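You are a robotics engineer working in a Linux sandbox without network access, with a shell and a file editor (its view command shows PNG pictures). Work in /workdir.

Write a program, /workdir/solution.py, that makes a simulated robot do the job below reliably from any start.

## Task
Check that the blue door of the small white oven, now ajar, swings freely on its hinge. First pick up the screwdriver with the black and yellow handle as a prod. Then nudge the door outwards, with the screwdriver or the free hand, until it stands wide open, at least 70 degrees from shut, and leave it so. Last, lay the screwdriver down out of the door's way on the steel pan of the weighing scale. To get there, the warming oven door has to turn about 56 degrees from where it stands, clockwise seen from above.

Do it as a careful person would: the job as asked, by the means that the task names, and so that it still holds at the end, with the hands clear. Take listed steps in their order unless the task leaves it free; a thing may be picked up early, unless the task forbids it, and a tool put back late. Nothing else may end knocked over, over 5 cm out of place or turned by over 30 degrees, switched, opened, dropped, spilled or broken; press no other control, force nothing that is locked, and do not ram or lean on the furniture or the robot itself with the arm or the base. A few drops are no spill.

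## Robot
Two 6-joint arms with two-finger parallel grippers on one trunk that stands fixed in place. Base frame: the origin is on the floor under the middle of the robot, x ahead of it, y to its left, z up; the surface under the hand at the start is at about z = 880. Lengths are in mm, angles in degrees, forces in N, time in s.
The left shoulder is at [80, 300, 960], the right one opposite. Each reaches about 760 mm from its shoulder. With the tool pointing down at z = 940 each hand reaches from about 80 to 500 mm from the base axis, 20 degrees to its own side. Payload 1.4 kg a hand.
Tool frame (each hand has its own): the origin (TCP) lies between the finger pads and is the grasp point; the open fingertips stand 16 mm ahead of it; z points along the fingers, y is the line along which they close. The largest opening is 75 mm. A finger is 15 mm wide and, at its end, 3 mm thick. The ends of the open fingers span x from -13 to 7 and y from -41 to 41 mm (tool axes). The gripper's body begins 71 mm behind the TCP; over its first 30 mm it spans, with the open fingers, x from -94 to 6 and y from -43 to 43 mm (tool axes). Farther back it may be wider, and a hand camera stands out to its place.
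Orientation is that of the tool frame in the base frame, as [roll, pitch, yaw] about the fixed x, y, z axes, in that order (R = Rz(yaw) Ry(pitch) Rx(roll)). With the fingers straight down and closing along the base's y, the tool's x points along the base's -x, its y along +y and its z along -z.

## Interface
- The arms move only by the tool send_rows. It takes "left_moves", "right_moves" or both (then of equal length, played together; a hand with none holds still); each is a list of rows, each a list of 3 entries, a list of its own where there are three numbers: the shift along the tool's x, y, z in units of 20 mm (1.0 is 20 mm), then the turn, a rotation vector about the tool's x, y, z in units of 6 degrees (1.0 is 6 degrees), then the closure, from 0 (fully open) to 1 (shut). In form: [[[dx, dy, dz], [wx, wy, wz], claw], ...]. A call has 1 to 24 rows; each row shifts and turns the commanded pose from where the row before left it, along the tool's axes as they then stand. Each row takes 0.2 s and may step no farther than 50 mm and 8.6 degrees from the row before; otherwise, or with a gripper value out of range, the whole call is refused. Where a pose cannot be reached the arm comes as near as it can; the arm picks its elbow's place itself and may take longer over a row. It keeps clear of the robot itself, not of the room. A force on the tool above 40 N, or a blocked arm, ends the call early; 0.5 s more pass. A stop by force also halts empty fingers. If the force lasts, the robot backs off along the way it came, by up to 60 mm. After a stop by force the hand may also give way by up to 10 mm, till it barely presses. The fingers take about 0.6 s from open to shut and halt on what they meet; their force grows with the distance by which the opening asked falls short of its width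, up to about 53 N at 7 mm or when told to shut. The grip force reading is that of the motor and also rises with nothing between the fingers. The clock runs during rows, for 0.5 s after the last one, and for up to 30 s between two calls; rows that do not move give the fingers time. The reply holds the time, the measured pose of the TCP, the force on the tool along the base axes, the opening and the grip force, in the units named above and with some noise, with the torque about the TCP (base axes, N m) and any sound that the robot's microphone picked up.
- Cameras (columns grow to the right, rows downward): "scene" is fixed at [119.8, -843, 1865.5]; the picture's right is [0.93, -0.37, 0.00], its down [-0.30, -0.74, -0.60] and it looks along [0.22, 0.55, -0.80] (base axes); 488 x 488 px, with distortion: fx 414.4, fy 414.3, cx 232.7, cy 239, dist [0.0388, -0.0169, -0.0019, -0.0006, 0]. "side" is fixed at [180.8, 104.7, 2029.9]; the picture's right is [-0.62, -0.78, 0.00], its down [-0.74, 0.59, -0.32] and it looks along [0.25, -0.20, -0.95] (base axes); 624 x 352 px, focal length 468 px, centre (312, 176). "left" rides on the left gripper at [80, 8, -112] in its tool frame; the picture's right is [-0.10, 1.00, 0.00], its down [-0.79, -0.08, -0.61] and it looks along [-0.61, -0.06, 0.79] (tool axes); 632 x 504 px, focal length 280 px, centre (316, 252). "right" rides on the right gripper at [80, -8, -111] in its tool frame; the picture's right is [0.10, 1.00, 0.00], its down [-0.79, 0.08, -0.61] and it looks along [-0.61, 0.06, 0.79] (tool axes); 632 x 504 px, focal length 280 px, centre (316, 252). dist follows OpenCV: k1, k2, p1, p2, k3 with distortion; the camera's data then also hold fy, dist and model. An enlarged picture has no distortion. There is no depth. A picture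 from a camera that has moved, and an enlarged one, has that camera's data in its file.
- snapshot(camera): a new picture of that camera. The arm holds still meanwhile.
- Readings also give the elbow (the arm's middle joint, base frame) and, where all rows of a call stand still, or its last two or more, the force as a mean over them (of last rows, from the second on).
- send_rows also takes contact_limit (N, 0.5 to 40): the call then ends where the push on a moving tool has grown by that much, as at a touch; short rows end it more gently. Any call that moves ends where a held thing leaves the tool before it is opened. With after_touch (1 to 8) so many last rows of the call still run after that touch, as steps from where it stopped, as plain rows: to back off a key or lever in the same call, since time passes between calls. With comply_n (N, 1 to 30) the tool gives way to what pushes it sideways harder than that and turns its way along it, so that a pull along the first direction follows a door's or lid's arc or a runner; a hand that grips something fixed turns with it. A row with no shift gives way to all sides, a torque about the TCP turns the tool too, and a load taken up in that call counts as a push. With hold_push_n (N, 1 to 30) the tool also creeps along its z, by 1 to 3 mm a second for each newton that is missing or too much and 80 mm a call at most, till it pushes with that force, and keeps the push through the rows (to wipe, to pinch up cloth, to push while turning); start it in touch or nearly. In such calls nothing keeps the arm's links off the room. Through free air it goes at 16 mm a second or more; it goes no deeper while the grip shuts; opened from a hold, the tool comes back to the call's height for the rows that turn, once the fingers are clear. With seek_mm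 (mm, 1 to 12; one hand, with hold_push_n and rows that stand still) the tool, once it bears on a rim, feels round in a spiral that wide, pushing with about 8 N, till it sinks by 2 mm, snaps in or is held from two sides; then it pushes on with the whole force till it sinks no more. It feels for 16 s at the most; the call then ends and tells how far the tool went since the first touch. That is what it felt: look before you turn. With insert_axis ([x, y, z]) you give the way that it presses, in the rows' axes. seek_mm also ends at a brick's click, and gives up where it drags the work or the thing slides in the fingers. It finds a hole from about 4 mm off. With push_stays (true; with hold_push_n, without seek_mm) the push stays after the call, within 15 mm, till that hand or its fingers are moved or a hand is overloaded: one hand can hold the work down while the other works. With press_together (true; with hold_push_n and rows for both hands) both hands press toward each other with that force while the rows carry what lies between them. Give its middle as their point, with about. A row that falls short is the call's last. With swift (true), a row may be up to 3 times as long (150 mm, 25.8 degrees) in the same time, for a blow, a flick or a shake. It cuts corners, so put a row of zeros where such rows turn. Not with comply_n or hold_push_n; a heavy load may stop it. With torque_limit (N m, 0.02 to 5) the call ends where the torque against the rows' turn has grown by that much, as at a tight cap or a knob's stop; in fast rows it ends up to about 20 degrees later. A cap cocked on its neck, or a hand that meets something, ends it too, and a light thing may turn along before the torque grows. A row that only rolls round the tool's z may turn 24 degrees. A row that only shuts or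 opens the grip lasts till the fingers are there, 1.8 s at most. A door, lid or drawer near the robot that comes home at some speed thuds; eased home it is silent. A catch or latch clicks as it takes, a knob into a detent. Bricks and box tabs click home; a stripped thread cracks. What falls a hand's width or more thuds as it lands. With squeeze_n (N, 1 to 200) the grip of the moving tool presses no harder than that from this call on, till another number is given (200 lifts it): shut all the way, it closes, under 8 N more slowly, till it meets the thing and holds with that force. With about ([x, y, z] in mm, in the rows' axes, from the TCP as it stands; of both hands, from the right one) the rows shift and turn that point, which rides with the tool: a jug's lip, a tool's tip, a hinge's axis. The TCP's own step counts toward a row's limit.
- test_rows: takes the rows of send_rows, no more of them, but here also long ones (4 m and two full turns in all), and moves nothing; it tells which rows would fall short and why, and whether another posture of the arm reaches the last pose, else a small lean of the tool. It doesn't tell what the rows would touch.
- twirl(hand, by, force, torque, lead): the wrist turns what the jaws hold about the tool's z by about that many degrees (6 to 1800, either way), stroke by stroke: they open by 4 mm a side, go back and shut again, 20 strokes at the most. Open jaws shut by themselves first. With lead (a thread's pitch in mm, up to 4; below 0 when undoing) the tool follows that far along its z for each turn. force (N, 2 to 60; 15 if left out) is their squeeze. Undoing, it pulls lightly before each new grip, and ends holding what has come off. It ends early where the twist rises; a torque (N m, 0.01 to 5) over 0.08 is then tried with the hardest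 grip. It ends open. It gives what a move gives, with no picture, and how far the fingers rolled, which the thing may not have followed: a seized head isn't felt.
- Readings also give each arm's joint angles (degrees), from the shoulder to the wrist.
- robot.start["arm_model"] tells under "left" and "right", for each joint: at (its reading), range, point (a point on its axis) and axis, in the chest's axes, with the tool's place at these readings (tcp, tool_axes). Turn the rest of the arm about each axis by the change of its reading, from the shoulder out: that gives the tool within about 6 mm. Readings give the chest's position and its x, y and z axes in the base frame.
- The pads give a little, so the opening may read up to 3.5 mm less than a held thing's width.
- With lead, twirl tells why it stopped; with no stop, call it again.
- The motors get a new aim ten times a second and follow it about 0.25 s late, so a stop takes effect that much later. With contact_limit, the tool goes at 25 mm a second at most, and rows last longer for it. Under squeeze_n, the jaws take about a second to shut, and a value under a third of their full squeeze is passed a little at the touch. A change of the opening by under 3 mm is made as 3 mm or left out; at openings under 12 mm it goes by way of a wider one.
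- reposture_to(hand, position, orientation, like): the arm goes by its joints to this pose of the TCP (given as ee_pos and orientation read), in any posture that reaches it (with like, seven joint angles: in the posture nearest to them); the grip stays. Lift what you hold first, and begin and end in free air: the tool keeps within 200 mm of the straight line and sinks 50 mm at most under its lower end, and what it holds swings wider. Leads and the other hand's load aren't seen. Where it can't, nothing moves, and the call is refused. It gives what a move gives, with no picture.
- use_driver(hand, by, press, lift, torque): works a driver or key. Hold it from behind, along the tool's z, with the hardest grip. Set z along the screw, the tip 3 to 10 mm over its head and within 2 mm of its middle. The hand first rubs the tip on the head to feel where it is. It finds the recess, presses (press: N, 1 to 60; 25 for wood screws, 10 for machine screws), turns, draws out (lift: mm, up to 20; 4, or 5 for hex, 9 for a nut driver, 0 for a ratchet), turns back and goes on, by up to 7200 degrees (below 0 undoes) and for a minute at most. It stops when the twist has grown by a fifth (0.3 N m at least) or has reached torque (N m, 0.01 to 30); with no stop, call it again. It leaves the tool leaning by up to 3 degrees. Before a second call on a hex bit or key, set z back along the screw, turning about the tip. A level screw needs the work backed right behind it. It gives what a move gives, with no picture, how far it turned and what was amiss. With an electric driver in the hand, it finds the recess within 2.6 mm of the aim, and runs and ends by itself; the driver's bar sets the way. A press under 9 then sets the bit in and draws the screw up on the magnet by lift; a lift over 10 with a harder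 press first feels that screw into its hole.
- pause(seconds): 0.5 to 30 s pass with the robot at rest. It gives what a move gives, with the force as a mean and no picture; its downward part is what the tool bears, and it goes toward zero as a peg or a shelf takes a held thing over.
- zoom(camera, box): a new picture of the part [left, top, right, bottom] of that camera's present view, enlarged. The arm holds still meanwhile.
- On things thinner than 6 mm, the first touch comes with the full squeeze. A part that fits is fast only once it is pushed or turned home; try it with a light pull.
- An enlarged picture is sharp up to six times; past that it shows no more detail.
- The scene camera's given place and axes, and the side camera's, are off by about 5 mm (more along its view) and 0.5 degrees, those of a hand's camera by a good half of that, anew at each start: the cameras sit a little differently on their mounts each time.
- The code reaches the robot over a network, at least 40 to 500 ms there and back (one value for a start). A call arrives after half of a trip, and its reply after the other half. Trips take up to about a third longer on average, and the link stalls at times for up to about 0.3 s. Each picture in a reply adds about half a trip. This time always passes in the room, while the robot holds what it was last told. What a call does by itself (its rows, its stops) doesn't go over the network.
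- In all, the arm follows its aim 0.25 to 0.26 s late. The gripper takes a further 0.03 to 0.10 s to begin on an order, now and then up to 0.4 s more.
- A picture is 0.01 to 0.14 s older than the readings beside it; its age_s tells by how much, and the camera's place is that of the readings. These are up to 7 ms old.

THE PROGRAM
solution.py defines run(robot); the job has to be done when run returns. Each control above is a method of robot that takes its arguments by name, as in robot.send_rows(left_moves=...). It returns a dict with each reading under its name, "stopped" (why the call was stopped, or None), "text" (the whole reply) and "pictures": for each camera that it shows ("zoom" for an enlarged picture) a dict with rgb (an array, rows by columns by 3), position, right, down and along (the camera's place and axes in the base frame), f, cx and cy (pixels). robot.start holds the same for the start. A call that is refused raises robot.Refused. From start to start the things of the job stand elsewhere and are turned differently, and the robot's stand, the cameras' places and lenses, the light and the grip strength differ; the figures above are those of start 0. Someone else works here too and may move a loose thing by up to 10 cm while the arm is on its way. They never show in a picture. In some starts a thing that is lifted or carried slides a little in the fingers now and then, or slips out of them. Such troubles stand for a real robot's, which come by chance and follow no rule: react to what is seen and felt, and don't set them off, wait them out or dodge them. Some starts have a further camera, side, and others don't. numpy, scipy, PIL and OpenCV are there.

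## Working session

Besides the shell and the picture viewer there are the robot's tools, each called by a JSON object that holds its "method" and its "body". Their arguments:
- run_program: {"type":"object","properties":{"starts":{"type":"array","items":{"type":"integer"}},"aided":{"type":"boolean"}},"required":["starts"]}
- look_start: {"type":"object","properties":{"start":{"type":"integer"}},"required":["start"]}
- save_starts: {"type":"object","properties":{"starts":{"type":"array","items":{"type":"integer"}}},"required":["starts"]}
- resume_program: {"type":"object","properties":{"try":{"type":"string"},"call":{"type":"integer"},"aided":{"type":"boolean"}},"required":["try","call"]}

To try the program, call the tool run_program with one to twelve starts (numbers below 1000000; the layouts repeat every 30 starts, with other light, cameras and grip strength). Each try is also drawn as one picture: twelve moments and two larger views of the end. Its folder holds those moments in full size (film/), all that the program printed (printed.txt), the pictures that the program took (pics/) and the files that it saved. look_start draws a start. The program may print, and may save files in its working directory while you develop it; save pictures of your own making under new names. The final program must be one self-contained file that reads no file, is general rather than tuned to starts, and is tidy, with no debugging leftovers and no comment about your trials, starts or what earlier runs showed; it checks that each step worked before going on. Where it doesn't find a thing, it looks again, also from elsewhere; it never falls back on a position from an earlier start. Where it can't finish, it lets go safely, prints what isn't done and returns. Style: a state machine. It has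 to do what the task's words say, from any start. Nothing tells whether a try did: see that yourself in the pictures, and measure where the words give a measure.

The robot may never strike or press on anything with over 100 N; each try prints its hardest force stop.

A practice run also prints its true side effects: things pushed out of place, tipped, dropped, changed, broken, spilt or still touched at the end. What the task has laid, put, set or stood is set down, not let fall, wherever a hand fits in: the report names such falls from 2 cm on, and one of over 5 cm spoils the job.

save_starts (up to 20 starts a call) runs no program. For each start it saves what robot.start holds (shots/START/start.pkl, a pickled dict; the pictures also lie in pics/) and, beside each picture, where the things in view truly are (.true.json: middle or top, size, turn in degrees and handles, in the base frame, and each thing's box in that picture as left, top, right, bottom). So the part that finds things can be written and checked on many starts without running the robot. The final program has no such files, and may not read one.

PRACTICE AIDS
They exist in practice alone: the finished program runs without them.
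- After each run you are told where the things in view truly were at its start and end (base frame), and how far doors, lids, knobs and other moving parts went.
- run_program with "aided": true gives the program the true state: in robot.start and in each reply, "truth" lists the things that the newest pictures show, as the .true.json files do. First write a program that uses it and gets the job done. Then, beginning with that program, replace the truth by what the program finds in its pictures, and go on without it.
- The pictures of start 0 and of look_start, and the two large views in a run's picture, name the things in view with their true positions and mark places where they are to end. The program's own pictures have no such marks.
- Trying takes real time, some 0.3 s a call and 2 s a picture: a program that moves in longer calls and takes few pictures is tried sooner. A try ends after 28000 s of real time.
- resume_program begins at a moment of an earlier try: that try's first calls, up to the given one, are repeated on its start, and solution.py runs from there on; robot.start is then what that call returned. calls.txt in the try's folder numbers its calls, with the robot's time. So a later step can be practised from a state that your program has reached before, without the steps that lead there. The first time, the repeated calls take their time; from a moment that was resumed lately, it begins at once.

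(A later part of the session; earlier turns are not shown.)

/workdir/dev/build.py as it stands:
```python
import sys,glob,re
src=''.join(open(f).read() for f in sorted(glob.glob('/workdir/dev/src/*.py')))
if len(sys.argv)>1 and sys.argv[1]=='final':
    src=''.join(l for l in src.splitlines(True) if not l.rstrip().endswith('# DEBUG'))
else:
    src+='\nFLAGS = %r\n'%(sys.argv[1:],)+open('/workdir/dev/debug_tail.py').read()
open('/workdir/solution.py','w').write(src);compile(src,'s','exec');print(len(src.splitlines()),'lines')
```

```bash
cd /workdir/dev; python3 build.py final; cd ..; grep -n "DEBUG\|LOG\|pickle\|open(\|truth\|FLAGS" solution.py; awk 'length>120{print FILENAME": "FNR}' solution.py; python3 -m pyflakes solution.py 2>&1 | head; cat dev/src/d_views.py dev/src/e_finders.py | grep -v "# DEBUG$"
```

```text
1680 lines
1132:def in_the_open(room, arm, with_prod):
1379:        return in_the_open(Room(self.oven, self.angle, self.scale, []), self.finisher(), self.door_needs_push())
1384:    def door_is_open(self):
1388:        return not self.door_is_open() and self.pushes < MOST_PUSHES
1672:        print("Done:" if self.door_is_open() else "Not done:", door)
python3.13: No module named pyflakes
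# ------------------------------------------------------------------------------------- pictures

Edges = namedtuple("Edges", "view locate normals looks")


class View:
    """A picture with its camera. Colours are kept as yellowness, brightness and redness (logarithmic)."""

    def __init__(self, picture, correction=BASE):
        self.frame = correction @ camera_frame(picture)
        self.focal = np.array([picture["f"], picture.get("fy", picture["f"])], float)
        self.centre = np.array([picture["cx"], picture["cy"]], float) - 0.5
        self.lens = np.array(picture.get("dist", np.zeros(5)), float)
        red, green, blue = np.log(np.moveaxis(np.asarray(picture["rgb"], np.float32), -1, 0) + 12.0)
        self.colour = np.dstack([(red + green) / 2 - blue, (red + green + blue) / 3, red - green])
        self.colour = cv2.GaussianBlur(self.colour, (0, 0), 0.7)
        self.size = np.array(self.colour.shape[1::-1])
        self.open = np.ones(self.colour.shape[:2], np.float32)

    def depth(self, points):
        return self.frame.inward(points)[..., 2]

    def pixels(self, points, frame=None):
        p = (frame or self.frame).inward(points)
        x, y = np.moveaxis(np.clip(p[..., :2] / np.maximum(p[..., 2:], 1e-3), -20, 20), -1, 0)
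        k1, k2, p1, p2, k3 = self.lens
        r2 = np.minimum(x * x + y * y, 1.5)
        gain = 1 + r2 * (k1 + r2 * (k2 + r2 * k3))
        bent = [x * gain + 2 * p1 * x * y + p2 * (r2 + 2 * x * x), y * gain + 2 * p2 * x * y + p1 * (r2 + 2 * y * y)]
        return np.stack(bent, -1) * self.focal + self.centre

    def on_level(self, pixels, z):
        """Where the rays through these pixels meet the height z."""
        flat = (np.reshape(pixels, (-1, 1, 2)) - self.centre) / self.focal
        flat = cv2.undistortPoints(flat, np.eye(3), self.lens)[:, 0]
        rays = np.column_stack([flat, np.ones(len(flat))]) @ self.frame.axes.T
        return self.frame.origin + rays * ((z - self.frame.origin[2]) / np.minimum(rays[:, 2], -0.02))[:, None]

    def cover(self, centres, radii):
        """Marks the parts of the picture that these spheres hide."""
        depth = self.depth(centres)
        front = depth > radii + 5.0
        for pixel, size in zip(self.pixels(centres[front]), self.focal[0] * radii[front] / depth[front]):
            cv2.circle(self.open, (int(round(pixel[0])), int(round(pixel[1]))), int(size + 1), 0.0, -1)

    @staticmethod
    def sample(image, pixels):
        """Values of an image at these pixels, zero outside it."""
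        flat = np.reshape(pixels, (-1, 2)).astype(np.float32)
        padded = np.pad(flat, ((0, 512 - len(flat) % 512), (0, 0))).reshape(-1, 512, 2)
        values = cv2.remap(image, padded, None, cv2.INTER_LINEAR, borderMode=cv2.BORDER_CONSTANT)
        return values.reshape((-1,) + image.shape[2:])[:len(flat)].reshape(pixels.shape[:-1] + image.shape[2:])

    def shows(self, points, boxes=()):
        seen = self.sample(self.open, self.pixels(points)) > 0.99
        for box in boxes:
            seen &= ~box.hides(points, self.frame.origin)
        return seen

    def find_edges(self, pixels, normals, looks, reach):
        """Searches along each normal for a colour step (inside minus outside) that has the expected look."""
        steps = np.arange(-reach - 2, reach + 3)
        line = pixels[:, None] + steps[:, None] * normals[:, None]
        value = (self.sample(self.colour, line) * looks[:, None]).sum(-1)
        clear = self.sample(self.open, line) > 0.99
        rise = (value[:, :-2] - value[:, 2:]) * (clear[:, :-2] & clear[:, 2:])
        near = np.exp(-0.5 * (steps[2:-2] / (reach + 0.5)) ** 2)
        best = np.argmax(rise[:, 1:-1] * near, 1) + 1
        left, peak, right = (rise[np.arange(len(best)), best + k] for k in (-1, 0, 1))
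        offset = steps[best + 1] + np.clip(0.5 * (left - right) / np.minimum(left - 2 * peak + right, -1e-6), -1, 1)
        return offset, np.clip((peak - 0.03) / 0.12, 0.0, 1.0)


def fit_edges(outline, guess, mean, spread, reaches):
    """Adjusts parameters until the edges that outline(parameters) predicts lie on those in the pictures.

    The parameters are held near mean as far as spread says. Returns them with the share of the
    predicted edge points that were found, and the number of these points.
    """
    params, mean, spread = (np.array(v, float) for v in (guess, mean, spread))
    share, count = 0.0, 0
    for reach in reaches:
        groups = [edges for edges in outline(params) if len(edges.normals)]
        if not groups:
            return params, 0.0, 0

        def across(p):
            return np.concatenate([(edges.locate(p) * edges.normals).sum(1) for edges in groups])

        found = [e.view.find_edges(e.locate(params), e.normals, e.looks, reach) for e in groups]
        offset, strength = (np.concatenate(part) for part in zip(*found))
        now = across(params)
        slope = np.column_stack([(across(params + 0.01 * step) - now) / 0.01 for step in np.diag(spread)])
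        prior, change = (mean - params) / spread, np.zeros(len(params))
        for width in np.geomspace(reach, max(0.8, reach / 5), 6):
            weight = 0.3 * strength / (1 + ((offset - slope @ change) / width) ** 2) ** 2 / max(1.0, width / 2) ** 2
            change = np.linalg.solve((slope.T * weight) @ slope + np.eye(len(params)),
                                     (slope.T * weight) @ offset + prior)
        params = params + change * spread
        share, count = np.mean((np.abs(offset - slope @ change) < 1.5) & (strength > 0.3)), len(offset)
    return params, share, count


def box_outline(view, box, others, spacing=12.0):
    """Points on the visible outline of a box, in its frame, with their outward normals in the picture."""
    eye = box.frame.inward(view.frame.origin)
    ends = np.array([box.low, box.high])
    faces = np.array([eye < box.low, eye > box.high])
    points, ways = [np.empty((0, 3))], [np.empty((0, 3))]
    for axis, a, b in grid(range(3), range(2), range(2)).astype(int):
        i, j = (axis + 1) % 3, (axis + 2) % 3
        run = np.arange(box.low[axis] + spacing, box.high[axis] - 0.6 * spacing, spacing)
        if faces[a, i] != faces[b, j]:
            edge = np.empty((len(run), 3))
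            edge[:, axis], edge[:, i], edge[:, j] = run, ends[a, i], ends[b, j]
            points.append(edge)
            ways.append(np.tile(np.eye(3)[axis], (len(run), 1)))
    points, ways = np.vstack(points), np.vstack(ways)
    seen = view.shows(box.frame.outward(points), others)
    points, ways = points[seen], ways[seen]
    here = view.pixels(box.frame.outward(points))
    normals = unit(view.pixels(box.frame.outward(points + ways)) - here)[:, ::-1] * [1, -1]
    inward = view.pixels(box.frame.outward(points + unit(ends.mean(0) - points))) - here
    return points, -normals * np.sign((normals * inward).sum(1))[:, None]


def box_edges(view, shapes, params, looks, camera=None):
    """Edges of the boxes shapes(params) that have a look; camera(params) may give the camera's frame."""
    boxes = shapes(params)
    parts = {name: box_outline(view, boxes[name], [b for n, b in boxes.items() if n != name]) for name in looks}

    def locate(p):
        moved = shapes(p)
        points = np.vstack([moved[name].frame.outward(part[0]) for name, part in parts.items()])
        return view.pixels(points, camera(p) if camera else None)

    return Edges(view, locate, np.vstack([part[1] for part in parts.values()]),
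                 np.vstack([np.tile(looks[name], (len(part[0]), 1)) for name, part in parts.items()]))


def nudged(frame, pivot, six):
    """A frame turned about a pivot by the last three of six numbers and shifted by the first three."""
    rotation = spin(six[3:])
    return Frame(pivot + six[:3] + rotation @ (frame.origin - pivot), rotation @ frame.axes)


# ------------------------------------------------------------------------------- finding things

OVEN_LOOKS = {"door": (-1.0, 0.0, -0.5), "body": (-1.0, 1.0, 0.0), "panel": (-1.0, 1.0, 0.0),
              "plate": (-1.0, -0.5, 0.0)}
SCALE_LOOKS = {"scale": (-0.7, -0.5, 0.0), "pan": (-0.5, 0.7, 0.0)}
CAMERA_ERROR = np.array([4.0, 4.0, 5.0, 0.4, 0.4, 0.4])


def ramp(value, low, high):
    return np.clip((value - low) / (high - low), 0.0, 1.0).astype(np.float32)


def wood_colour(view):
    """The colour of the bench top in this picture; other colours are judged against it."""
    colours = view.colour[::3, ::3][view.open[::3, ::3] > 0.5]
    bright = colours[colours[:, 1] > np.percentile(colours[:, 1], 90) - 0.7]
    warm = bright[(bright[:, 0] > 0.15) & (bright[:, 0] < 0.65)]
    if len(warm) < 50:
        return np.array([0.3, np.median(bright[:, 1]), 0.13])
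    return np.median(warm[warm[:, 0] > np.percentile(warm[:, 0], 80) - 0.1], 0)


def blobs(mask, most):
    """Middles of the largest patches in a mask."""
    _, _, stats, middles = cv2.connectedComponentsWithStats(mask.astype(np.uint8))
    order = np.argsort(-stats[1:, cv2.CC_STAT_AREA])[:most] + 1
    return middles[order[stats[order, cv2.CC_STAT_AREA] >= 4]]


def peaks(poses, scores, apart, most):
    """The poses with the best scores that differ from each other by about this much or more."""
    found = []
    while len(found) < most and np.isfinite(scores).any():
        found.append(poses[np.argmax(scores)])
        scores = np.where(squares((poses - found[-1]) / apart) < 1.0, -np.inf, scores)
    return found


def climb(scores, start, steps):
    """Searches for the parameters with the best score, by random mixes of the steps that shrink round by round."""
    best = np.asarray(start, float)
    for size in (1.0, 0.8, 0.6, 0.4, 0.3):
        mixes = RANDOM.normal(size=(300, len(steps))) * (RANDOM.random((300, len(steps))) < 0.6)
        trials = np.vstack([best, best + size * mixes @ steps])
        best = trials[np.argmax(scores(trials))]
    return best


def door_evidence(view):
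    """Positive where the picture is as blue as the door, zero where it may be the door in shade, else negative."""
    colour = view.colour - wood_colour(view)
    blueness = -(colour[..., 0] + colour[..., 2]) / 2
    blue = ramp(blueness, 0.27, 0.39)
    return (blue + np.maximum(blue, ramp(blueness, 0.1, 0.2) * ramp(-colour[..., 1], 0.4, 0.7)) - 1) * view.open


def door_scores(view, frames, evidence):
    """How much blue each of these door poses would explain, in door areas."""
    evidence = cv2.resize(evidence, None, fx=0.25, fy=0.25, interpolation=cv2.INTER_AREA)
    corners = door_box(frames).corners()
    area = DOOR_WIDTH * 270.0 * (view.focal[0] / 4 / view.depth(corners).mean()) ** 2
    mask, scores = np.zeros(evidence.shape, np.uint8), []
    for outline in np.round(((view.pixels(corners) + 0.5) / 4 - 0.5) * 16).astype(np.int32):
        mask[:] = 0
        cv2.fillConvexPoly(mask, cv2.convexHull(outline), 1, shift=4)
        scores.append(evidence[mask > 0].sum())
    return np.array(scores) / area


def find_oven(views):
    """The oven's frame, the door's angle, and a correction for each camera; None if not found."""
    maps = [door_evidence(view) for view in views]

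    def doors(poses):
        return Frame.level(*poses.T) @ Frame((-DOOR_WIDTH / 2, 0.0, 0.0), np.eye(3))

    def scores(poses):
        return sum(door_scores(view, doors(poses), evidence) for view, evidence in zip(views, maps))

    def shapes(p):
        return {**oven_boxes(Frame.level(*p[:3]), p[3]), "plate": PLATE}

    def camera(i):
        return lambda p: nudged(views[i].frame, views[i].frame.origin, p[4 + 6 * i:10 + 6 * i])

    def outline(p):
        return [box_edges(view, shapes, p, OVEN_LOOKS, camera(i)) for i, view in enumerate(views)]

    seeds = [view.on_level(middle, BENCH_Z + 160)[0] * (1, 1, 0) for view, evidence in zip(views, maps)
             for middle in blobs(cv2.erode(evidence, np.ones((3, 3))) > 0.3, 2)]
    if not seeds:
        return None
    poses = np.vstack([seed + grid(range(-160, 161, 40), range(-160, 161, 40), range(0, 180, 12)) for seed in seeds])
    fits = []
    for pose in peaks(poses, scores(poses), (70.0, 70.0, 20.0), 5):
        pose = climb(scores, pose, np.diag([15.0, 15.0, 5.0]))
        # A slab looks the same from both ends; the hinge is at the end that puts the robot before the oven.
        door = min((doors(pose + (0, 0, flip)) for flip in (0, 180)),
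                   key=lambda frame: door_frame(frame, -DOOR_AJAR).inward(np.zeros(3))[1])
        guess = np.r_[door.origin[:2], bearing(door.axes[:, 0]) + DOOR_AJAR, DOOR_AJAR, np.zeros(6 * len(views))]
        spread = np.r_[40.0, 40.0, 6.0, 3.0, np.tile(CAMERA_ERROR, len(views))]
        p, share, count = fit_edges(outline, guess, guess, spread, (12, 10, 7, 5, 3, 3))
        if share > 0.4 and scores(pose[None])[0] > 0.04:
            fits.append((share * share * count, p))
    if not fits:
        return None
    _, p = max(fits, key=lambda fit: fit[0])
    return Frame.level(*p[:3]), p[3], [camera(i)(p) @ view.frame.inverse() for i, view in enumerate(views)]


def find_door_angle(views, oven):
    """The door's angle from shut; None if the door does not show well enough."""
    def outline(p):
        return [box_edges(view, lambda q: oven_boxes(oven, q[0]), p, {"door": OVEN_LOOKS["door"]}) for view in views]

    fits = [fit_edges(outline, [guess], [guess], [4.0], (7, 4, 3)) for guess in range(0, 106, 5)]
    p, share, count = max(fits, key=lambda fit: fit[1] * fit[2] / (fit[2] + 20.0))
    return float(p[0]) if share > 0.6 and count >= 20 else None


def scale_evidence(view, blocks):
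    """Where the picture looks like the steel pan, like the dark key strip, and unlike the pan; from -1 to 1."""
    colour = view.colour - wood_colour(view)
    pan = ramp(-colour[..., 0], 0.08, 0.16) * ramp(colour[..., 1], -0.55, -0.3)
    strip = ramp(-(colour[..., 0] + colour[..., 2]) / 2, 0.2, 0.27) * ramp(-colour[..., 1], 0.15, 0.35)
    visible = view.open.copy()
    for box in blocks:
        cv2.fillConvexPoly(visible, cv2.convexHull(view.pixels(box.corners()).astype(np.int32)), 0.0)
    return [(2 * likeness - 1) * visible for likeness in (pan, strip, 1 - pan)]


def find_scale(views, oven, angle):
    """The frame of the scale, which stands somewhere on the bench beside the oven; None if not found."""
    blocks = oven_boxes(oven, angle)
    maps = [scale_evidence(view, blocks.values()) for view in views]
    parts = (grid(range(-120, 121, 48), range(-120, 121, 48), [PAN_Z]),
             grid(range(-130, 131, 26), (-155, -198), [BENCH_Z + 34]),
             np.vstack([grid((-165, 165), range(-180, 141, 64), [PAN_Z]), grid(range(-120, 121, 60), [165], [PAN_Z])]))

    def scores(poses):
        frames = oven @ Frame.level(*poses.T)
        return sum(view.sample(image, view.pixels(frames.outward(points))).mean(-1)
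                   for view, images in zip(views, maps) for image, points in zip(images, parts))

    def shapes(p):
        return {**scale_boxes(oven @ Frame.level(*p)), **blocks}

    def outline(p):
        return [box_edges(view, shapes, p, SCALE_LOOKS) for view in views]

    poses = grid(range(500, 1201, 28), range(-150, 301, 28), range(-180, 180, 12))
    fits = []
    for pose in peaks(poses, scores(poses), (40.0, 40.0, 15.0), 6):
        pose = climb(scores, pose, np.diag([8.0, 8.0, 3.0]))
        p, share, count = fit_edges(outline, pose, pose, (20.0, 20.0, 5.0), (12, 8, 5, 3, 3))
        if scores(p[None])[0] > 0.8 and share > 0.45 and count >= 30:
            fits.append((share + 0.2 * scores(p[None])[0], p))
    return oven @ Frame.level(*max(fits, key=lambda fit: fit[0])[1]) if fits else None


def facing(view, frames):
    """Poses of the screwdriver, each rolled so that its z axis is on the camera's side."""
    eye = frames.inward(view.frame.origin).reshape(frames.origin.shape)
    return frames @ Frame(np.zeros(3), turn(0, -bearing(eye[..., :0:-1])))


def squareness(view, frames, points, normals):
    """The cosine between each normal and the way to the camera; negative on the far side."""
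    return dot(unit(frames.inward(view.frame.origin) - points), normals)


def driver_colours(view):
    """How yellow and how black each pixel is."""
    colour = view.colour - wood_colour(view)
    yellow = ramp(colour[..., 0], 0.12, 0.28) * ramp(colour[..., 1], -1.3, -0.9) * ramp(-colour[..., 2], -0.3, -0.15)
    return yellow, ramp(-colour[..., 1], 0.2, 0.5) * (1 - yellow)


def driver_scores(view, frames, colours, blocks=()):
    """How well each pose of the screwdriver agrees with what the picture shows of it, up to about 1.3."""
    yellow, black = colours
    frames = facing(view, frames)

    def read(image, local):
        points = frames.outward(local)
        return view.sample(image, view.pixels(points)), view.shows(points, blocks)

    agreement, evidence = 0.0, 0.4
    for image, places in ((yellow, (-48, -43, -37)), (black, (-26, -13, 0, 13, 25)), (yellow, (36, 44, 52))):
        points, normals = handle_skin(*grid(places, (-45, 0, 45)).T)
        likeness, seen = read(image, points)
        weight = seen * np.clip(2.0 * squareness(view, frames, points, normals) - 0.1, 0.0, 1.0)
        agreement, evidence = agreement + (weight * (2 * likeness - 1)).mean(-1), evidence + weight.mean(-1)
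    points, normals = handle_skin(*grid((-38, -20, 0, 20, 42), (-90, 90)).T)
    spill = np.prod(read(yellow + 0.4 * black, points + 5.0 * normals), 0).mean(-1)
    (left, left_seen), (on, _), (right, right_seen) = (
        read(view.colour, grid(np.arange(COLLAR_END + 12, TIP, 9.0), [y], [0.0])) for y in (-8.0, 0.0, 8.0))
    ridge = np.sqrt(excess((on - left) * (on - right))) @ [1.0, 0.5, 0.0]
    shaft = (ramp(ridge, 0.02, 0.12) * left_seen * right_seen).mean(-1)
    on_and_past_blade = grid((BLADE + 3, BLADE + 8, TIP - 3, TIP + 5, TIP + 12), [0.0], [0.0])
    blade = np.prod(read(black, on_and_past_blade), 0) @ [1, 1, 1, -1, -1]
    return agreement / evidence - 0.5 * spill + 0.3 * shaft + 0.05 * blade


def driver_edges(view, frame_of, params, blocks=()):
    """Edges of the screwdriver: the handle's outline, its two colour borders, the shaft and the dark blade."""
    frame = facing(view, frame_of(params))
    yellow_look, black_look, steel_look = (0.7, 0.0, 0.0), (-0.3, -0.5, 0.0), (-0.5, -0.3, 0.0)
    parts = []

    places = np.r_[BUTT + 0.5, BUTT + 1.5, -49:-44, -42:46:5, 46:COLLAR_END]
    points, normals = handle_skin(*grid(places, range(-175, 176, 10)).T)
    front = (squareness(view, frame, points, normals) > 0).astype(np.uint8).reshape(len(places), -1)
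    rim = (front > cv2.erode(front, cv2.getStructuringElement(cv2.MORPH_CROSS, (3, 3)))).ravel()
    grip = (points[:, 0] > CAP_END) & (points[:, 0] < NECK)
    for where, look in ((rim & grip, black_look), (rim & ~grip, yellow_look)):
        parts.append((points[where], normals[where], look))

    for border, way in ((CAP_END, 1.0), (NECK, -1.0)):
        points, normals = handle_skin(*grid([border], range(-50, 51, 20)).T)
        points = points[squareness(view, frame, points, normals) > 0.15]
        parts.append((points, np.tile((way, 0.0, 0.0), (len(points), 1)), (0.7, 0.3, 0.0)))

    shaft, blade = np.arange(COLLAR_END + 10, BLADE - 5, 12), BLADE + np.array([4, 8, 12])
    for places, look in ((shaft, steel_look), (blade, black_look)):
        points = grid(places, (-SHAFT_RADIUS, SHAFT_RADIUS), [0.0])
        parts.append((points, np.sign(points) * (0, 1, 0), look))
    parts.append((grid([TIP], (-1, 0, 1), [0.0]), np.tile((1.0, 0.0, 0.0), (3, 1)), black_look))

    points, outside = (frame.outward(np.vstack([part[0] + step * part[1] for part in parts])) for step in (0.0, 1.0))
    looks = np.vstack([np.tile(part[2], (len(part[0]), 1)) for part in parts])
    seen = view.shows(points, blocks)
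    local = frame_of(params).inward(points[seen])
    return Edges(view, lambda p: view.pixels(frame_of(p).outward(local)),
                 unit(view.pixels(outside[seen]) - view.pixels(points[seen])), looks[seen])


def fit_driver(view, frame_of, guess, mean, spread, blocks=()):
    """Fits the screwdriver's pose frame_of(parameters) to one picture."""
    size = view.focal[0] / max(view.depth(frame_of(guess).origin), 60.0)
    reaches = [int(max(2, round(mm * size))) for mm in (6, 4, 3, 2)]
    return fit_edges(lambda p: [driver_edges(view, frame_of, p, blocks)], guess, mean, spread, reaches)


def find_driver(view, supports, blocks, doubt, expected=None):
    """The screwdriver resting on the supports, and how sure that is; None if it does not show.

    doubt gives how far (mm) its height and how far (degrees) its dip may be off in this camera.
    """
    colours = driver_colours(view)

    def frame_of(p):
        return driver_frame(*np.moveaxis(p, -1, 0))

    def scores(poses):
        return driver_scores(view, frame_of(poses), colours, blocks)

    # Each yellow patch may be either end of the handle, at any height at which it could rest.
    guesses = []
    z, yaw = grid(BENCH_Z + REST_HEIGHT + (PAN_Z - BENCH_Z) / 6 * np.arange(-2, 9), range(0, 360, 6)).T
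    for middle in blobs(colours[0] * view.open > 0.6, 14):
        for offset in (-40.0, 43.0):
            x, y, _ = (view.on_level(middle, z + 5.0) - offset * turn(2, yaw)[..., 0]).T
            height, dip = resting(supports, x, y, yaw)
            poses = np.column_stack([x, y, z + offset * np.sin(np.radians(dip)), yaw, dip])
            rests = np.abs(poses[:, 2] - height) < 1.5 * doubt[0] + 2.0
            if rests.any():
                rating = scores(poses[rests])
                guesses.append((rating.max(), poses[rests][np.argmax(rating)], height[rests][np.argmax(rating)]))
    guesses = sorted((guess for guess in guesses if guess[0] > -0.1), key=lambda guess: -guess[0])[:5]
    if expected:
        guesses.append((0.0, driver_pose(expected), expected.origin[2]))
    results = []
    for _, guess, height in guesses:
        steps = np.diag([4.0, 4.0, 0.0, 3.0, doubt[1]])
        steps[2, :3] = 1.5 * doubt[0] * unit(guess[:3] - view.frame.origin)
        pose = climb(scores, guess, steps)
        mean = np.r_[pose[:2], height, pose[3], guess[4]]
        pose, share, count = fit_driver(view, frame_of, pose, mean, (20.0, 20.0, doubt[0], 8.0, doubt[1]), blocks)
        score = float(scores(pose))
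        if score > 0.55 and share > 0.35 and count >= 50:
            results.append((frame_of(pose), score + 0.5 * share))
    return max(results, key=lambda item: item[1], default=None)


def find_load(view, tool, load):
    """Where the screwdriver sits in the hand, starting from where it is thought to be; None if it does not show."""
    axis = load.axes[:, 0]
    across = np.cross(axis, (0.0, 1.0, 0.0))
    colours = driver_colours(view)

    def in_hand(p):
        slide, sink, tilt, skew = np.moveaxis(p, -1, 0)[:4, ..., None]
        return Frame(slide * axis + sink * across, spin(skew * across) @ turn(1, tilt[..., 0])) @ load

    def seen(p):
        return tool @ in_hand(p).moved(p[..., 4:] * (0.0, 1.0, 0.0))

    def scores(poses):
        return driver_scores(view, seen(poses), colours) - squares(poses / (55.0, 22.0, 60.0, 50.0, 12.0))

    poses = grid(range(-24, 25, 6), range(-8, 9, 4), range(-30, 31, 6), range(-12, 13, 6), [0])
    shifted = climb(scores, poses[np.argmax(scores(poses))], np.diag([4.0, 3.0, 4.0, 4.0, 2.5]))
    fits = [fit_driver(view, seen, guess, guess, (5.0, 4.0, 5.0, 4.0, 2.0)) for guess in (np.zeros(5), shifted)]
    p, share, count = max(fits, key=lambda fit: fit[1] + scores(fit[0]))
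    return in_hand(p) if share + scores(p) > 0.8 and count >= 12 else None
```

{"method": "run_program", "body": {"starts": [1000,1001,1002,1003,1004,1005,1006,1007,1008,1009,1010,1011]}}

```text
start 1000: the program ran to its end; ended at 69 s after 38 calls; force stops 0; side effects: none; picture: runs/029_start1000/film.png
truly, at the start (base frame, mm): flat screwdriver middle [446.0, -385.0, 895.0], turned 109.0 degrees; warming oven door middle [718.0, -176.0, 1037.0], turned to 30.0 degrees (shut 0.0, open 100.0); parts scale pan top [304.0, -658.0, 930.0], turned 135.0 degrees; scale power key middle [134.0, -573.0, 914.0], slid to -0.0 (shut 0.0, open 2.0); scale tare key middle [99.0, -608.0, 914.0], slid to -0.0 (shut 0.0, open 2.0); parts scale middle [279.0, -633.0, 905.0], turned 135.0 degrees; skirted relay middle [35.0, -714.0, 903.0], turned 135.0 degrees; skirted relay middle [-14.0, -764.0, 903.0], turned 135.0 degrees; relay tester middle [95.0, -873.0, 911.0], turned 135.0 degrees; skirted relay middle [-64.0, -813.0, 903.0], turned 135.0 degrees; warming oven dial middle [587.0, -396.0, 985.0], turned to 0.0 degrees (shut 0.0, open 135.0)
truly, at the end (base frame, mm): flat screwdriver middle [323.0, -629.0, 945.0], turned 14.0 degrees; warming oven door middle [756.0, -19.0, 1037.0], turned to 87.0 degrees (shut 0.0, open 100.0); parts scale pan top [304.0, -658.0, 930.0], turned 135.0 degrees
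truly, parts that move: warming oven door turns from 0 (shut) to 100 (open) degrees: 30 at the start, 30 to 87 on the way, 87 at the end; scale power key slides from 0 (shut) to 2 (open) mm: -0 at the start, -0 to -0 on the way, -0 at the end; scale tare key slides from 0 (shut) to 2 (open) mm: -0 at the start, -0 to -0 on the way, -0 at the end; warming oven dial turns from 0 (shut) to 135 (open) degrees: 0 at the start, 0 to 0 on the way, 0 at the end; left checking bench drawer slides from 0 (shut) to 465 (open) mm: 0 at the start, 0 to 0 on the way, 0 at the end
State: survey
State: assess
State: choose
State: reach
State: aim
State: grasp
State: check_grip
State: line_up
State: push
State: check_door
State: check_grip
State: lay
State: withdraw
State: survey
State: assess
State: report
Done: the door stands 87 degrees from shut
Done: the screwdriver lies on the pan

start 1001: the program ran to its end; ended at 82 s after 41 calls; force stops 0; side effects: none; picture: runs/029_start1001/film.png
truly, at the start (base frame, mm): flat screwdriver middle [513.0, -324.0, 895.0], turned -111.0 degrees; warming oven door middle [753.0, -141.0, 1037.0], turned to 30.0 degrees (shut 0.0, open 100.0); parts scale pan top [360.0, -643.0, 930.0], turned 135.0 degrees; scale power key middle [190.0, -558.0, 914.0], slid to -0.0 (shut 0.0, open 2.0); scale tare key middle [155.0, -593.0, 914.0], slid to -0.0 (shut 0.0, open 2.0); parts scale middle [335.0, -618.0, 905.0], turned 135.0 degrees; skirted relay middle [21.0, -728.0, 903.0], turned 135.0 degrees; relay tester middle [131.0, -838.0, 911.0], turned 135.0 degrees; skirted relay middle [-28.0, -778.0, 903.0], turned 135.0 degrees; middle checking bench drawer middle [119.0, -826.0, 757.0], slid to 0.0 (shut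 0.0, open 465.0); warming oven dial middle [622.0, -361.0, 985.0], turned to 0.0 degrees (shut 0.0, open 135.0)
truly, at the end (base frame, mm): flat screwdriver middle [340.0, -594.0, 945.0], turned 89.0 degrees; warming oven door middle [791.0, 16.0, 1037.0], turned to 86.7 degrees (shut 0.0, open 100.0); parts scale pan top [360.0, -643.0, 930.0], turned 135.0 degrees
truly, parts that move: warming oven door turns from 0 (shut) to 100 (open) degrees: 30 at the start, 30 to 86.7 on the way, 86.7 at the end; scale power key slides from 0 (shut) to 2 (open) mm: -0 at the start, -0 to -0 on the way, -0 at the end; scale tare key slides from 0 (shut) to 2 (open) mm: -0 at the start, -0 to -0 on the way, -0 at the end; middle checking bench drawer slides from 0 (shut) to 465 (open) mm: 0 at the start, 0 to 0 on the way, 0 at the end; warming oven dial turns from 0 (shut) to 135 (open) degrees: 0 at the start, 0 to 0 on the way, 0 at the end; left checking bench drawer slides from 0 (shut) to 465 (open) mm: 0 at the start, 0 to 0 on the way, 0 at the end; relay test key slides from 0 (shut) to 2 (open) mm: -0 at the start, -0 to -0 on the way, -0 at the end
State: survey
State: assess
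State: choose
State: reach
State: aim
State: grasp
State: check_grip
State: line_up
State: push
State: check_door
State: check_grip
State: lay
State: withdraw
State: survey
State: assess
State: report
Done: the door stands 87 degrees from shut
Done: the screwdriver lies on the pan

start 1002: the program ran to its end; ended at 89 s after 39 calls; force stops 0; side effects: none; picture: runs/029_start1002/film.png
truly, at the start (base frame, mm): flat screwdriver middle [450.0, -306.0, 895.0], turned -114.0 degrees; warming oven door middle [753.0, -141.0, 1037.0], turned to 30.0 degrees (shut 0.0, open 100.0); parts scale pan top [307.0, -595.0, 930.0], turned 134.0 degrees; scale power key middle [139.0, -507.0, 914.0], slid to -0.0 (shut 0.0, open 2.0); scale tare key middle [103.0, -542.0, 914.0], slid to -0.0 (shut 0.0, open 2.0); parts scale middle [283.0, -569.0, 905.0], turned 134.0 degrees; left checking bench drawer middle [594.0, -351.0, 757.0], slid to 0.0 (shut 0.0, open 465.0); warming oven dial middle [623.0, -361.0, 985.0], turned to 0.0 degrees (shut 0.0, open 135.0); skirted relay middle [71.0, -679.0, 903.0], turned 135.0 degrees
truly, at the end (base frame, mm): flat screwdriver middle [313.0, -568.0, 945.0], turned 102.0 degrees; warming oven door middle [790.0, 14.0, 1037.0], turned to 85.9 degrees (shut 0.0, open 100.0); parts scale pan top [307.0, -595.0, 930.0], turned 134.0 degrees
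truly, parts that move: warming oven door turns from 0 (shut) to 100 (open) degrees: 30 at the start, 30 to 85.9 on the way, 85.9 at the end; scale power key slides from 0 (shut) to 2 (open) mm: -0 at the start, -0 to -0 on the way, -0 at the end; scale tare key slides from 0 (shut) to 2 (open) mm: -0 at the start, -0 to -0 on the way, -0 at the end; left checking bench drawer slides from 0 (shut) to 465 (open) mm: 0 at the start, 0 to 0 on the way, 0 at the end; warming oven dial turns from 0 (shut) to 135 (open) degrees: 0 at the start, 0 to 0 on the way, 0 at the end
State: survey
State: assess
State: choose
State: reach
State: aim
State: grasp
State: check_grip
State: line_up
State: push
State: check_door
State: check_grip
State: lay
State: withdraw
State: survey
State: assess
State: report
Done: the door stands 86 degrees from shut
Done: the screwdriver lies on the pan

start 1003: the program ran to its end; ended at 81 s after 40 calls; force stops 0; side effects: none; picture: runs/029_start1003/film.png
truly, at the start (base frame, mm): flat screwdriver middle [520.0, -420.0, 895.0], turned -139.0 degrees; warming oven door middle [789.0, -176.0, 1037.0], turned to 30.0 degrees (shut 0.0, open 100.0); parts scale pan top [328.0, -611.0, 930.0], turned 135.0 degrees; scale power key middle [158.0, -526.0, 914.0], slid to -0.0 (shut 0.0, open 2.0); scale tare key middle [123.0, -561.0, 914.0], slid to -0.0 (shut 0.0, open 2.0); parts scale middle [303.0, -586.0, 905.0], turned 135.0 degrees; skirted relay middle [106.0, -714.0, 903.0], turned 135.0 degrees; skirted relay middle [7.0, -813.0, 903.0], turned 135.0 degrees; relay tester middle [166.0, -873.0, 911.0], turned 135.0 degrees; red reject bin middle [508.0, -820.0, 942.0], turned 135.0 degrees
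truly, at the end (base frame, mm): flat screwdriver middle [314.0, -613.0, 945.0], turned 178.0 degrees; warming oven door middle [826.0, -20.0, 1037.0], turned to 86.5 degrees (shut 0.0, open 100.0); parts scale pan top [328.0, -611.0, 930.0], turned 135.0 degrees; scale power key middle [158.0, -526.0, 914.0], slid to -0.0 (shut 0.0, open 2.0)
truly, parts that move: warming oven door turns from 0 (shut) to 100 (open) degrees: 30 at the start, 30 to 86.5 on the way, 86.5 at the end; scale power key slides from 0 (shut) to 2 (open) mm: -0 at the start, -0 to -0 on the way, -0 at the end; scale tare key slides from 0 (shut) to 2 (open) mm: -0 at the start, -0 to -0 on the way, -0 at the end; warming oven dial turns from 0 (shut) to 135 (open) degrees: 0 at the start, 0 to 0 on the way, 0 at the end; left checking bench drawer slides from 0 (shut) to 465 (open) mm: 0 at the start, 0 to 0 on the way, 0 at the end
State: survey
State: assess
State: choose
State: reach
State: aim
State: grasp
State: check_grip
State: line_up
State: push
State: check_door
State: check_grip
State: lay
State: withdraw
State: survey
State: assess
State: report
Done: the door stands 87 degrees from shut
Done: the screwdriver lies on the pan

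start 1004: the program ran to its end; ended at 105 s after 57 calls; force stops 0; side effects: none; picture: runs/029_start1004/film.png
truly, at the start (base frame, mm): flat screwdriver middle [517.0, -234.0, 895.0], turned -37.0 degrees; warming oven door middle [789.0, -106.0, 1037.0], turned to 30.0 degrees (shut 0.0, open 100.0); parts scale pan top [385.0, -598.0, 930.0], turned 135.0 degrees; scale power key middle [216.0, -513.0, 914.0], slid to -0.0 (shut 0.0, open 2.0); scale tare key middle [180.0, -548.0, 914.0], slid to -0.0 (shut 0.0, open 2.0); parts scale middle [361.0, -573.0, 905.0], turned 135.0 degrees; left checking bench drawer middle [629.0, -315.0, 757.0], slid to 0.0 (shut 0.0, open 465.0); warming oven dial middle [658.0, -326.0, 985.0], turned to 0.0 degrees (shut 0.0, open 135.0); skirted relay middle [106.0, -643.0, 903.0], turned 135.0 degrees
truly, at the end (base frame, mm): flat screwdriver middle [418.0, -594.0, 938.0], turned -11.0 degrees; warming oven door middle [824.0, 48.0, 1037.0], turned to 85.2 degrees (shut 0.0, open 100.0); parts scale pan top [385.0, -598.0, 930.0], turned 135.0 degrees
truly, parts that move: warming oven door turns from 0 (shut) to 100 (open) degrees: 30 at the start, 30 to 85.2 on the way, 85.2 at the end; scale power key slides from 0 (shut) to 2 (open) mm: -0 at the start, -0 to -0 on the way, -0 at the end; scale tare key slides from 0 (shut) to 2 (open) mm: -0 at the start, -0 to -0 on the way, -0 at the end; left checking bench drawer slides from 0 (shut) to 465 (open) mm: 0 at the start, 0 to 0 on the way, 0 at the end; warming oven dial turns from 0 (shut) to 135 (open) degrees: 0 at the start, 0 to 0 on the way, 0 at the end
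State: survey
State: assess
State: choose
State: reach
State: aim
State: grasp
State: check_grip
State: line_up
Setback: stopped in row 11 (right hand): the held thing left the tool; the commanded pose is now the measured one
State: recover
State: withdraw
State: survey
State: assess
State: choose
State: reach
State: aim
State: grasp
State: check_grip
State: line_up
State: push
State: check_door
State: check_grip
State: lay
State: withdraw
State: survey
State: assess
State: report
Done: the door stands 85 degrees from shut
Done: the screwdriver lies on the pan

start 1005: the program ran to its end; ended at 135 s after 65 calls; force stops 0; side effects: none; picture: runs/029_start1005/film.png
truly, at the start (base frame, mm): flat screwdriver middle [487.0, -392.0, 895.0], turned -7.0 degrees; warming oven door middle [683.0, -212.0, 1037.0], turned to 30.0 degrees (shut 0.0, open 100.0); parts scale pan top [223.0, -647.0, 930.0], turned 135.0 degrees; parts scale middle [198.0, -622.0, 905.0], turned 135.0 degrees; scale power key middle [53.0, -562.0, 914.0], slid to -0.0 (shut 0.0, open 2.0); scale tare key middle [18.0, -598.0, 914.0], slid to -0.0 (shut 0.0, open 2.0); skirted relay middle [0.0, -750.0, 903.0], turned 135.0 degrees; skirted relay middle [-49.0, -799.0, 903.0], turned 135.0 degrees; relay test key middle [18.0, -866.0, 930.0], slid to -0.0 (shut 0.0, open 2.0); warming oven dial middle [552.0, -432.0, 985.0], turned to 0.0 degrees (shut 0.0, open 135.0); relay tester middle [60.0, -909.0, 911.0], turned 135.0 degrees; red reject bin middle [403.0, -856.0, 942.0], turned 135.0 degrees; skirted relay middle [-99.0, -849.0, 903.0], turned 135.0 degrees; left checking bench drawer middle [523.0, -421.0, 757.0], slid to 0.0 (shut 0.0, open 465.0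)
truly, at the end (base frame, mm): flat screwdriver middle [229.0, -667.0, 937.0], turned -89.0 degrees; warming oven door middle [719.0, -56.0, 1037.0], turned to 86.2 degrees (shut 0.0, open 100.0); parts scale pan top [223.0, -647.0, 930.0], turned 135.0 degrees
truly, parts that move: warming oven door turns from 0 (shut) to 100 (open) degrees: 30 at the start, 30 to 86.2 on the way, 86.2 at the end; scale power key slides from 0 (shut) to 2 (open) mm: -0 at the start, -0 to -0 on the way, -0 at the end; scale tare key slides from 0 (shut) to 2 (open) mm: -0 at the start, -0 to -0 on the way, -0 at the end; relay test key slides from 0 (shut) to 2 (open) mm: -0 at the start, -0 to -0 on the way, -0 at the end; warming oven dial turns from 0 (shut) to 135 (open) degrees: 0 at the start, 0 to 0 on the way, 0 at the end; left checking bench drawer slides from 0 (shut) to 465 (open) mm: 0 at the start, 0 to 0 on the way, 0 at the end
State: survey
State: assess
State: choose
State: reach
State: aim
State: grasp
State: check_grip
State: line_up
State: push
State: check_door
State: check_grip
Setback: the screwdriver has left the hand
State: recover
State: withdraw
State: survey
State: assess
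State: choose
State: reach
State: aim
State: grasp
State: check_grip
State: line_up
State: push
State: check_door
State: check_grip
State: lay
State: withdraw
State: survey
State: assess
State: report
Done: the door stands 86 degrees from shut
Done: the screwdriver lies on the pan

start 1006: the program ran to its end; ended at 141 s after 68 calls; force stops 0; side effects: none; picture: runs/029_start1006/film.png
truly, at the start (base frame, mm): flat screwdriver middle [541.0, -426.0, 895.0], turned -131.0 degrees; warming oven door middle [753.0, -141.0, 1037.0], turned to 30.0 degrees (shut 0.0, open 100.0); parts scale pan top [406.0, -689.0, 930.0], turned 135.0 degrees; scale power key middle [236.0, -604.0, 914.0], slid to -0.0 (shut 0.0, open 2.0); scale tare key middle [201.0, -639.0, 914.0], slid to -0.0 (shut 0.0, open 2.0); skirted relay middle [71.0, -679.0, 903.0], turned 135.0 degrees; parts scale middle [381.0, -664.0, 905.0], turned 135.0 degrees; skirted relay middle [21.0, -728.0, 903.0], turned 135.0 degrees; relay tester middle [131.0, -838.0, 911.0], turned 135.0 degrees; skirted relay middle [-28.0, -778.0, 903.0], turned 135.0 degrees
truly, at the end (base frame, mm): flat screwdriver middle [404.0, -658.0, 945.0], turned 75.0 degrees; warming oven door middle [791.0, 16.0, 1037.0], turned to 86.6 degrees (shut 0.0, open 100.0); parts scale pan top [406.0, -689.0, 930.0], turned 135.0 degrees
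truly, parts that move: warming oven door turns from 0 (shut) to 100 (open) degrees: 30 at the start, 30 to 86.6 on the way, 86.6 at the end; scale power key slides from 0 (shut) to 2 (open) mm: -0 at the start, -0 to -0 on the way, -0 at the end; scale tare key slides from 0 (shut) to 2 (open) mm: -0 at the start, -0 to -0 on the way, -0 at the end; warming oven dial turns from 0 (shut) to 135 (open) degrees: 0 at the start, 0 to 0 on the way, 0 at the end; left checking bench drawer slides from 0 (shut) to 465 (open) mm: 0 at the start, 0 to 0 on the way, 0 at the end; middle checking bench drawer slides from 0 (shut) to 465 (open) mm: 0 at the start, 0 to 0 on the way, 0 at the end; relay test key slides from 0 (shut) to 2 (open) mm: -0 at the start, -0 to -0 on the way, -0 at the end
State: survey
State: assess
State: choose
State: reach
State: aim
State: grasp
State: check_grip
State: relay
State: withdraw
State: survey
State: assess
State: choose
State: reach
State: aim
State: grasp
State: check_grip
State: line_up
State: push
State: check_door
State: check_grip
State: lay
State: withdraw
State: survey
State: assess
State: report
Done: the door stands 86 degrees from shut
Done: the screwdriver lies on the pan

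start 1007: the program ran to its end; ended at 75 s after 40 calls; force stops 0; side effects: none; picture: runs/029_start1007/film.png
truly, at the start (base frame, mm): flat screwdriver middle [467.0, -326.0, 895.0], turned 117.0 degrees; warming oven door middle [718.0, -176.0, 1037.0], turned to 30.0 degrees (shut 0.0, open 100.0); parts scale pan top [367.0, -672.0, 930.0], turned 135.0 degrees; scale power key middle [197.0, -588.0, 914.0], slid to -0.0 (shut 0.0, open 2.0); scale tare key middle [162.0, -623.0, 914.0], slid to -0.0 (shut 0.0, open 2.0); parts scale middle [342.0, -648.0, 905.0], turned 135.0 degrees; skirted relay middle [35.0, -714.0, 903.0], turned 135.0 degrees; skirted relay middle [-14.0, -764.0, 903.0], turned 135.0 degrees; relay test key middle [53.0, -831.0, 930.0], slid to -0.0 (shut 0.0, open 2.0); relay tester middle [95.0, -873.0, 911.0], turned 135.0 degrees; warming oven dial middle [587.0, -396.0, 985.0], turned to 0.0 degrees (shut 0.0, open 135.0); left checking bench drawer middle [558.0, -386.0, 757.0], slid to 0.0 (shut 0.0, open 465.0)
truly, at the end (base frame, mm): flat screwdriver middle [329.0, -661.0, 945.0], turned -167.0 degrees; warming oven door middle [758.0, -17.0, 1037.0], turned to 87.9 degrees (shut 0.0, open 100.0); parts scale pan top [367.0, -672.0, 930.0], turned 135.0 degrees
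truly, parts that move: warming oven door turns from 0 (shut) to 100 (open) degrees: 30 at the start, 30 to 87.9 on the way, 87.9 at the end; scale power key slides from 0 (shut) to 2 (open) mm: -0 at the start, -0 to -0 on the way, -0 at the end; scale tare key slides from 0 (shut) to 2 (open) mm: -0 at the start, -0 to -0 on the way, -0 at the end; relay test key slides from 0 (shut) to 2 (open) mm: -0 at the start, -0 to -0 on the way, -0 at the end; warming oven dial turns from 0 (shut) to 135 (open) degrees: 0 at the start, 0 to 0 on the way, 0 at the end; left checking bench drawer slides from 0 (shut) to 465 (open) mm: 0 at the start, 0 to 0 on the way, 0 at the end
State: survey
State: assess
State: choose
State: reach
State: aim
State: grasp
State: check_grip
State: line_up
State: push
State: check_door
State: check_grip
State: lay
State: withdraw
State: survey
State: assess
State: report
Done: the door stands 88 degrees from shut
Done: the screwdriver lies on the pan

start 1008: the program ran to its end; ended at 73 s after 40 calls; force stops 0; side effects: none; picture: runs/029_start1008/film.png
truly, at the start (base frame, mm): flat screwdriver middle [486.0, -378.0, 895.0], turned 60.0 degrees; warming oven door middle [789.0, -176.0, 1037.0], turned to 30.0 degrees (shut 0.0, open 100.0); parts scale pan top [328.0, -611.0, 930.0], turned 135.0 degrees; scale power key middle [158.0, -526.0, 914.0], slid to -0.0 (shut 0.0, open 2.0); scale tare key middle [123.0, -561.0, 914.0], slid to -0.0 (shut 0.0, open 2.0); parts scale middle [303.0, -586.0, 905.0], turned 135.0 degrees; skirted relay middle [106.0, -714.0, 903.0], turned 135.0 degrees; skirted relay middle [57.0, -764.0, 903.0], turned 135.0 degrees; relay test key middle [124.0, -831.0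, 930.0], slid to -0.0 (shut 0.0, open 2.0); skirted relay middle [7.0, -813.0, 903.0], turned 135.0 degrees; relay tester middle [166.0, -873.0, 911.0], turned 135.0 degrees; middle checking bench drawer middle [154.0, -861.0, 757.0], slid to 0.0 (shut 0.0, open 465.0); red reject bin middle [508.0, -820.0, 942.0], turned 135.0 degrees
truly, at the end (base frame, mm): flat screwdriver middle [357.0, -626.0, 945.0], turned 16.0 degrees; warming oven door middle [820.0, -27.0, 1037.0], turned to 83.5 degrees (shut 0.0, open 100.0); parts scale pan top [328.0, -611.0, 930.0], turned 135.0 degrees
truly, parts that move: warming oven door turns from 0 (shut) to 100 (open) degrees: 30 at the start, 30 to 83.5 on the way, 83.5 at the end; scale power key slides from 0 (shut) to 2 (open) mm: -0 at the start, -0 to -0 on the way, -0 at the end; scale tare key slides from 0 (shut) to 2 (open) mm: -0 at the start, -0 to -0 on the way, -0 at the end; relay test key slides from 0 (shut) to 2 (open) mm: -0 at the start, -0 to -0 on the way, -0 at the end; middle checking bench drawer slides from 0 (shut) to 465 (open) mm: 0 at the start, 0 to 0 on the way, 0 at the end; warming oven dial turns from 0 (shut) to 135 (open) degrees: 0 at the start, 0 to 0 on the way, 0 at the end; left checking bench drawer slides from 0 (shut) to 465 (open) mm: 0 at the start, 0 to 0 on the way, 0 at the end
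State: survey
State: assess
State: choose
State: reach
State: aim
State: grasp
State: check_grip
State: line_up
State: push
State: check_door
State: check_grip
State: lay
State: withdraw
State: survey
State: assess
State: report
Done: the door stands 83 degrees from shut
Done: the screwdriver lies on the pan

start 1009: the program ran to its end; ended at 125 s after 67 calls; force stops 0; side effects: none; picture: runs/029_start1009/film.png
truly, at the start (base frame, mm): flat screwdriver middle [408.0, -438.0, 895.0], turned -154.0 degrees; warming oven door middle [683.0, -212.0, 1037.0], turned to 30.0 degrees (shut 0.0, open 100.0); parts scale pan top [226.0, -651.0, 930.0], turned 135.0 degrees; scale power key middle [57.0, -566.0, 914.0], slid to -0.0 (shut 0.0, open 2.0); parts scale middle [202.0, -626.0, 905.0], turned 135.0 degrees; scale tare key middle [21.0, -601.0, 914.0], slid to -0.0 (shut 0.0, open 2.0); skirted relay middle [0.0, -750.0, 903.0], turned 135.0 degrees; warming oven dial middle [552.0, -432.0, 985.0], turned to 0.0 degrees (shut 0.0, open 135.0); relay tester middle [60.0, -909.0, 911.0], turned 135.0 degrees; red reject bin middle [407.0, -859.0, 942.0], turned 135.0 degrees; left checking bench drawer middle [523.0, -421.0, 757.0], slid to 0.0 (shut 0.0, open 465.0)
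truly, at the end (base frame, mm): flat screwdriver middle [233.0, -596.0, 945.0], turned 73.0 degrees; warming oven door middle [719.0, -56.0, 1037.0], turned to 85.9 degrees (shut 0.0, open 100.0); parts scale pan top [226.0, -651.0, 930.0], turned 135.0 degrees
truly, parts that move: warming oven door turns from 0 (shut) to 100 (open) degrees: 30 at the start, 30 to 85.9 on the way, 85.9 at the end; scale power key slides from 0 (shut) to 2 (open) mm: -0 at the start, -0 to -0 on the way, -0 at the end; scale tare key slides from 0 (shut) to 2 (open) mm: -0 at the start, -0 to -0 on the way, -0 at the end; warming oven dial turns from 0 (shut) to 135 (open) degrees: 0 at the start, 0 to 0 on the way, 0 at the end; left checking bench drawer slides from 0 (shut) to 465 (open) mm: 0 at the start, 0 to 0 on the way, 0 at the end; relay test key slides from 0 (shut) to 2 (open) mm: -0 at the start, -0 to -0 on the way, -0 at the end
State: survey
State: assess
State: choose
State: reach
State: aim
State: choose
State: reach
State: aim
State: grasp
State: check_grip
State: relay
State: withdraw
State: survey
State: assess
State: choose
State: reach
State: aim
State: grasp
State: check_grip
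State: line_up
State: push
State: check_door
State: check_grip
State: lay
State: withdraw
State: survey
State: assess
State: report
Done: the door stands 85 degrees from shut
Done: the screwdriver lies on the pan

start 1010: the program ran to its end; ended at 84 s after 48 calls; force stops 0; side effects: none; picture: runs/029_start1010/film.png
truly, at the start (base frame, mm): flat screwdriver middle [519.0, -308.0, 895.0], turned -17.0 degrees; warming oven door middle [753.0, -141.0, 1037.0], turned to 30.0 degrees (shut 0.0, open 100.0); parts scale pan top [307.0, -595.0, 930.0], turned 134.0 degrees; parts scale middle [283.0, -570.0, 905.0], turned 134.0 degrees; left checking bench drawer middle [594.0, -351.0, 757.0], slid to 0.0 (shut 0.0, open 465.0); warming oven dial middle [623.0, -361.0, 985.0], turned to 0.0 degrees (shut 0.0, open 135.0); skirted relay middle [71.0, -679.0, 903.0], turned 135.0 degrees
truly, at the end (base frame, mm): flat screwdriver middle [343.0, -604.0, 945.0], turned -16.0 degrees; warming oven door middle [790.0, 15.0, 1037.0], turned to 86.0 degrees (shut 0.0, open 100.0); parts scale pan top [307.0, -595.0, 930.0], turned 134.0 degrees
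truly, parts that move: warming oven door turns from 0 (shut) to 100 (open) degrees: 30 at the start, 30 to 86 on the way, 86 at the end; left checking bench drawer slides from 0 (shut) to 465 (open) mm: 0 at the start, 0 to 0 on the way, 0 at the end; warming oven dial turns from 0 (shut) to 135 (open) degrees: 0 at the start, 0 to 0 on the way, 0 at the end; middle checking bench drawer slides from 0 (shut) to 465 (open) mm: 0 at the start, 0 to 0 on the way, 0 at the end
State: survey
State: assess
State: choose
State: reach
State: aim
State: choose
State: reach
State: aim
State: grasp
State: check_grip
State: line_up
State: push
State: check_door
State: check_grip
State: lay
State: withdraw
State: survey
State: assess
State: report
Done: the door stands 86 degrees from shut
Done: the screwdriver lies on the pan

start 1011: the program ran to its end; ended at 135 s after 67 calls; force stops 0; side effects: none; picture: runs/029_start1011/film.png
truly, at the start (base frame, mm): flat screwdriver middle [595.0, -251.0, 895.0], turned -168.0 degrees; warming oven door middle [789.0, -106.0, 1037.0], turned to 30.0 degrees (shut 0.0, open 100.0); parts scale pan top [373.0, -585.0, 930.0], turned 135.0 degrees; scale power key middle [204.0, -501.0, 914.0], slid to -0.0 (shut 0.0, open 2.0); scale tare key middle [168.0, -536.0, 914.0], slid to -0.0 (shut 0.0, open 2.0); parts scale middle [349.0, -561.0, 905.0], turned 135.0 degrees; left checking bench drawer middle [629.0, -315.0, 757.0], slid to 0.0 (shut 0.0, open 465.0); warming oven dial middle [658.0, -326.0, 985.0], turned to 0.0 degrees (shut 0.0, open 135.0); skirted relay middle [106.0, -643.0, 903.0], turned 135.0 degrees
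truly, at the end (base frame, mm): flat screwdriver middle [385.0, -574.0, 945.0], turned 1.0 degrees; warming oven door middle [830.0, 55.0, 1037.0], turned to 88.3 degrees (shut 0.0, open 100.0); parts scale pan top [373.0, -585.0, 930.0], turned 135.0 degrees; scale power key middle [204.0, -501.0, 914.0], slid to -0.0 (shut 0.0, open 2.0)
truly, parts that move: warming oven door turns from 0 (shut) to 100 (open) degrees: 30 at the start, 30 to 88.3 on the way, 88.3 at the end; scale power key slides from 0 (shut) to 2 (open) mm: -0 at the start, -0 to -0 on the way, -0 at the end; scale tare key slides from 0 (shut) to 2 (open) mm: -0 at the start, -0 to -0 on the way, -0 at the end; left checking bench drawer slides from 0 (shut) to 465 (open) mm: 0 at the start, 0 to 0 on the way, 0 at the end; warming oven dial turns from 0 (shut) to 135 (open) degrees: 0 at the start, 0 to 0 on the way, 0 at the end
State: survey
State: assess
State: choose
State: reach
State: aim
State: grasp
State: check_grip
State: relay
State: withdraw
State: survey
State: assess
State: choose
State: reach
State: aim
State: grasp
State: check_grip
State: line_up
State: line_up
State: push
State: check_door
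State: check_grip
State: lay
State: withdraw
State: survey
State: assess
State: report
Done: the door stands 88 degrees from shut
Done: the screwdriver lies on the pan
```

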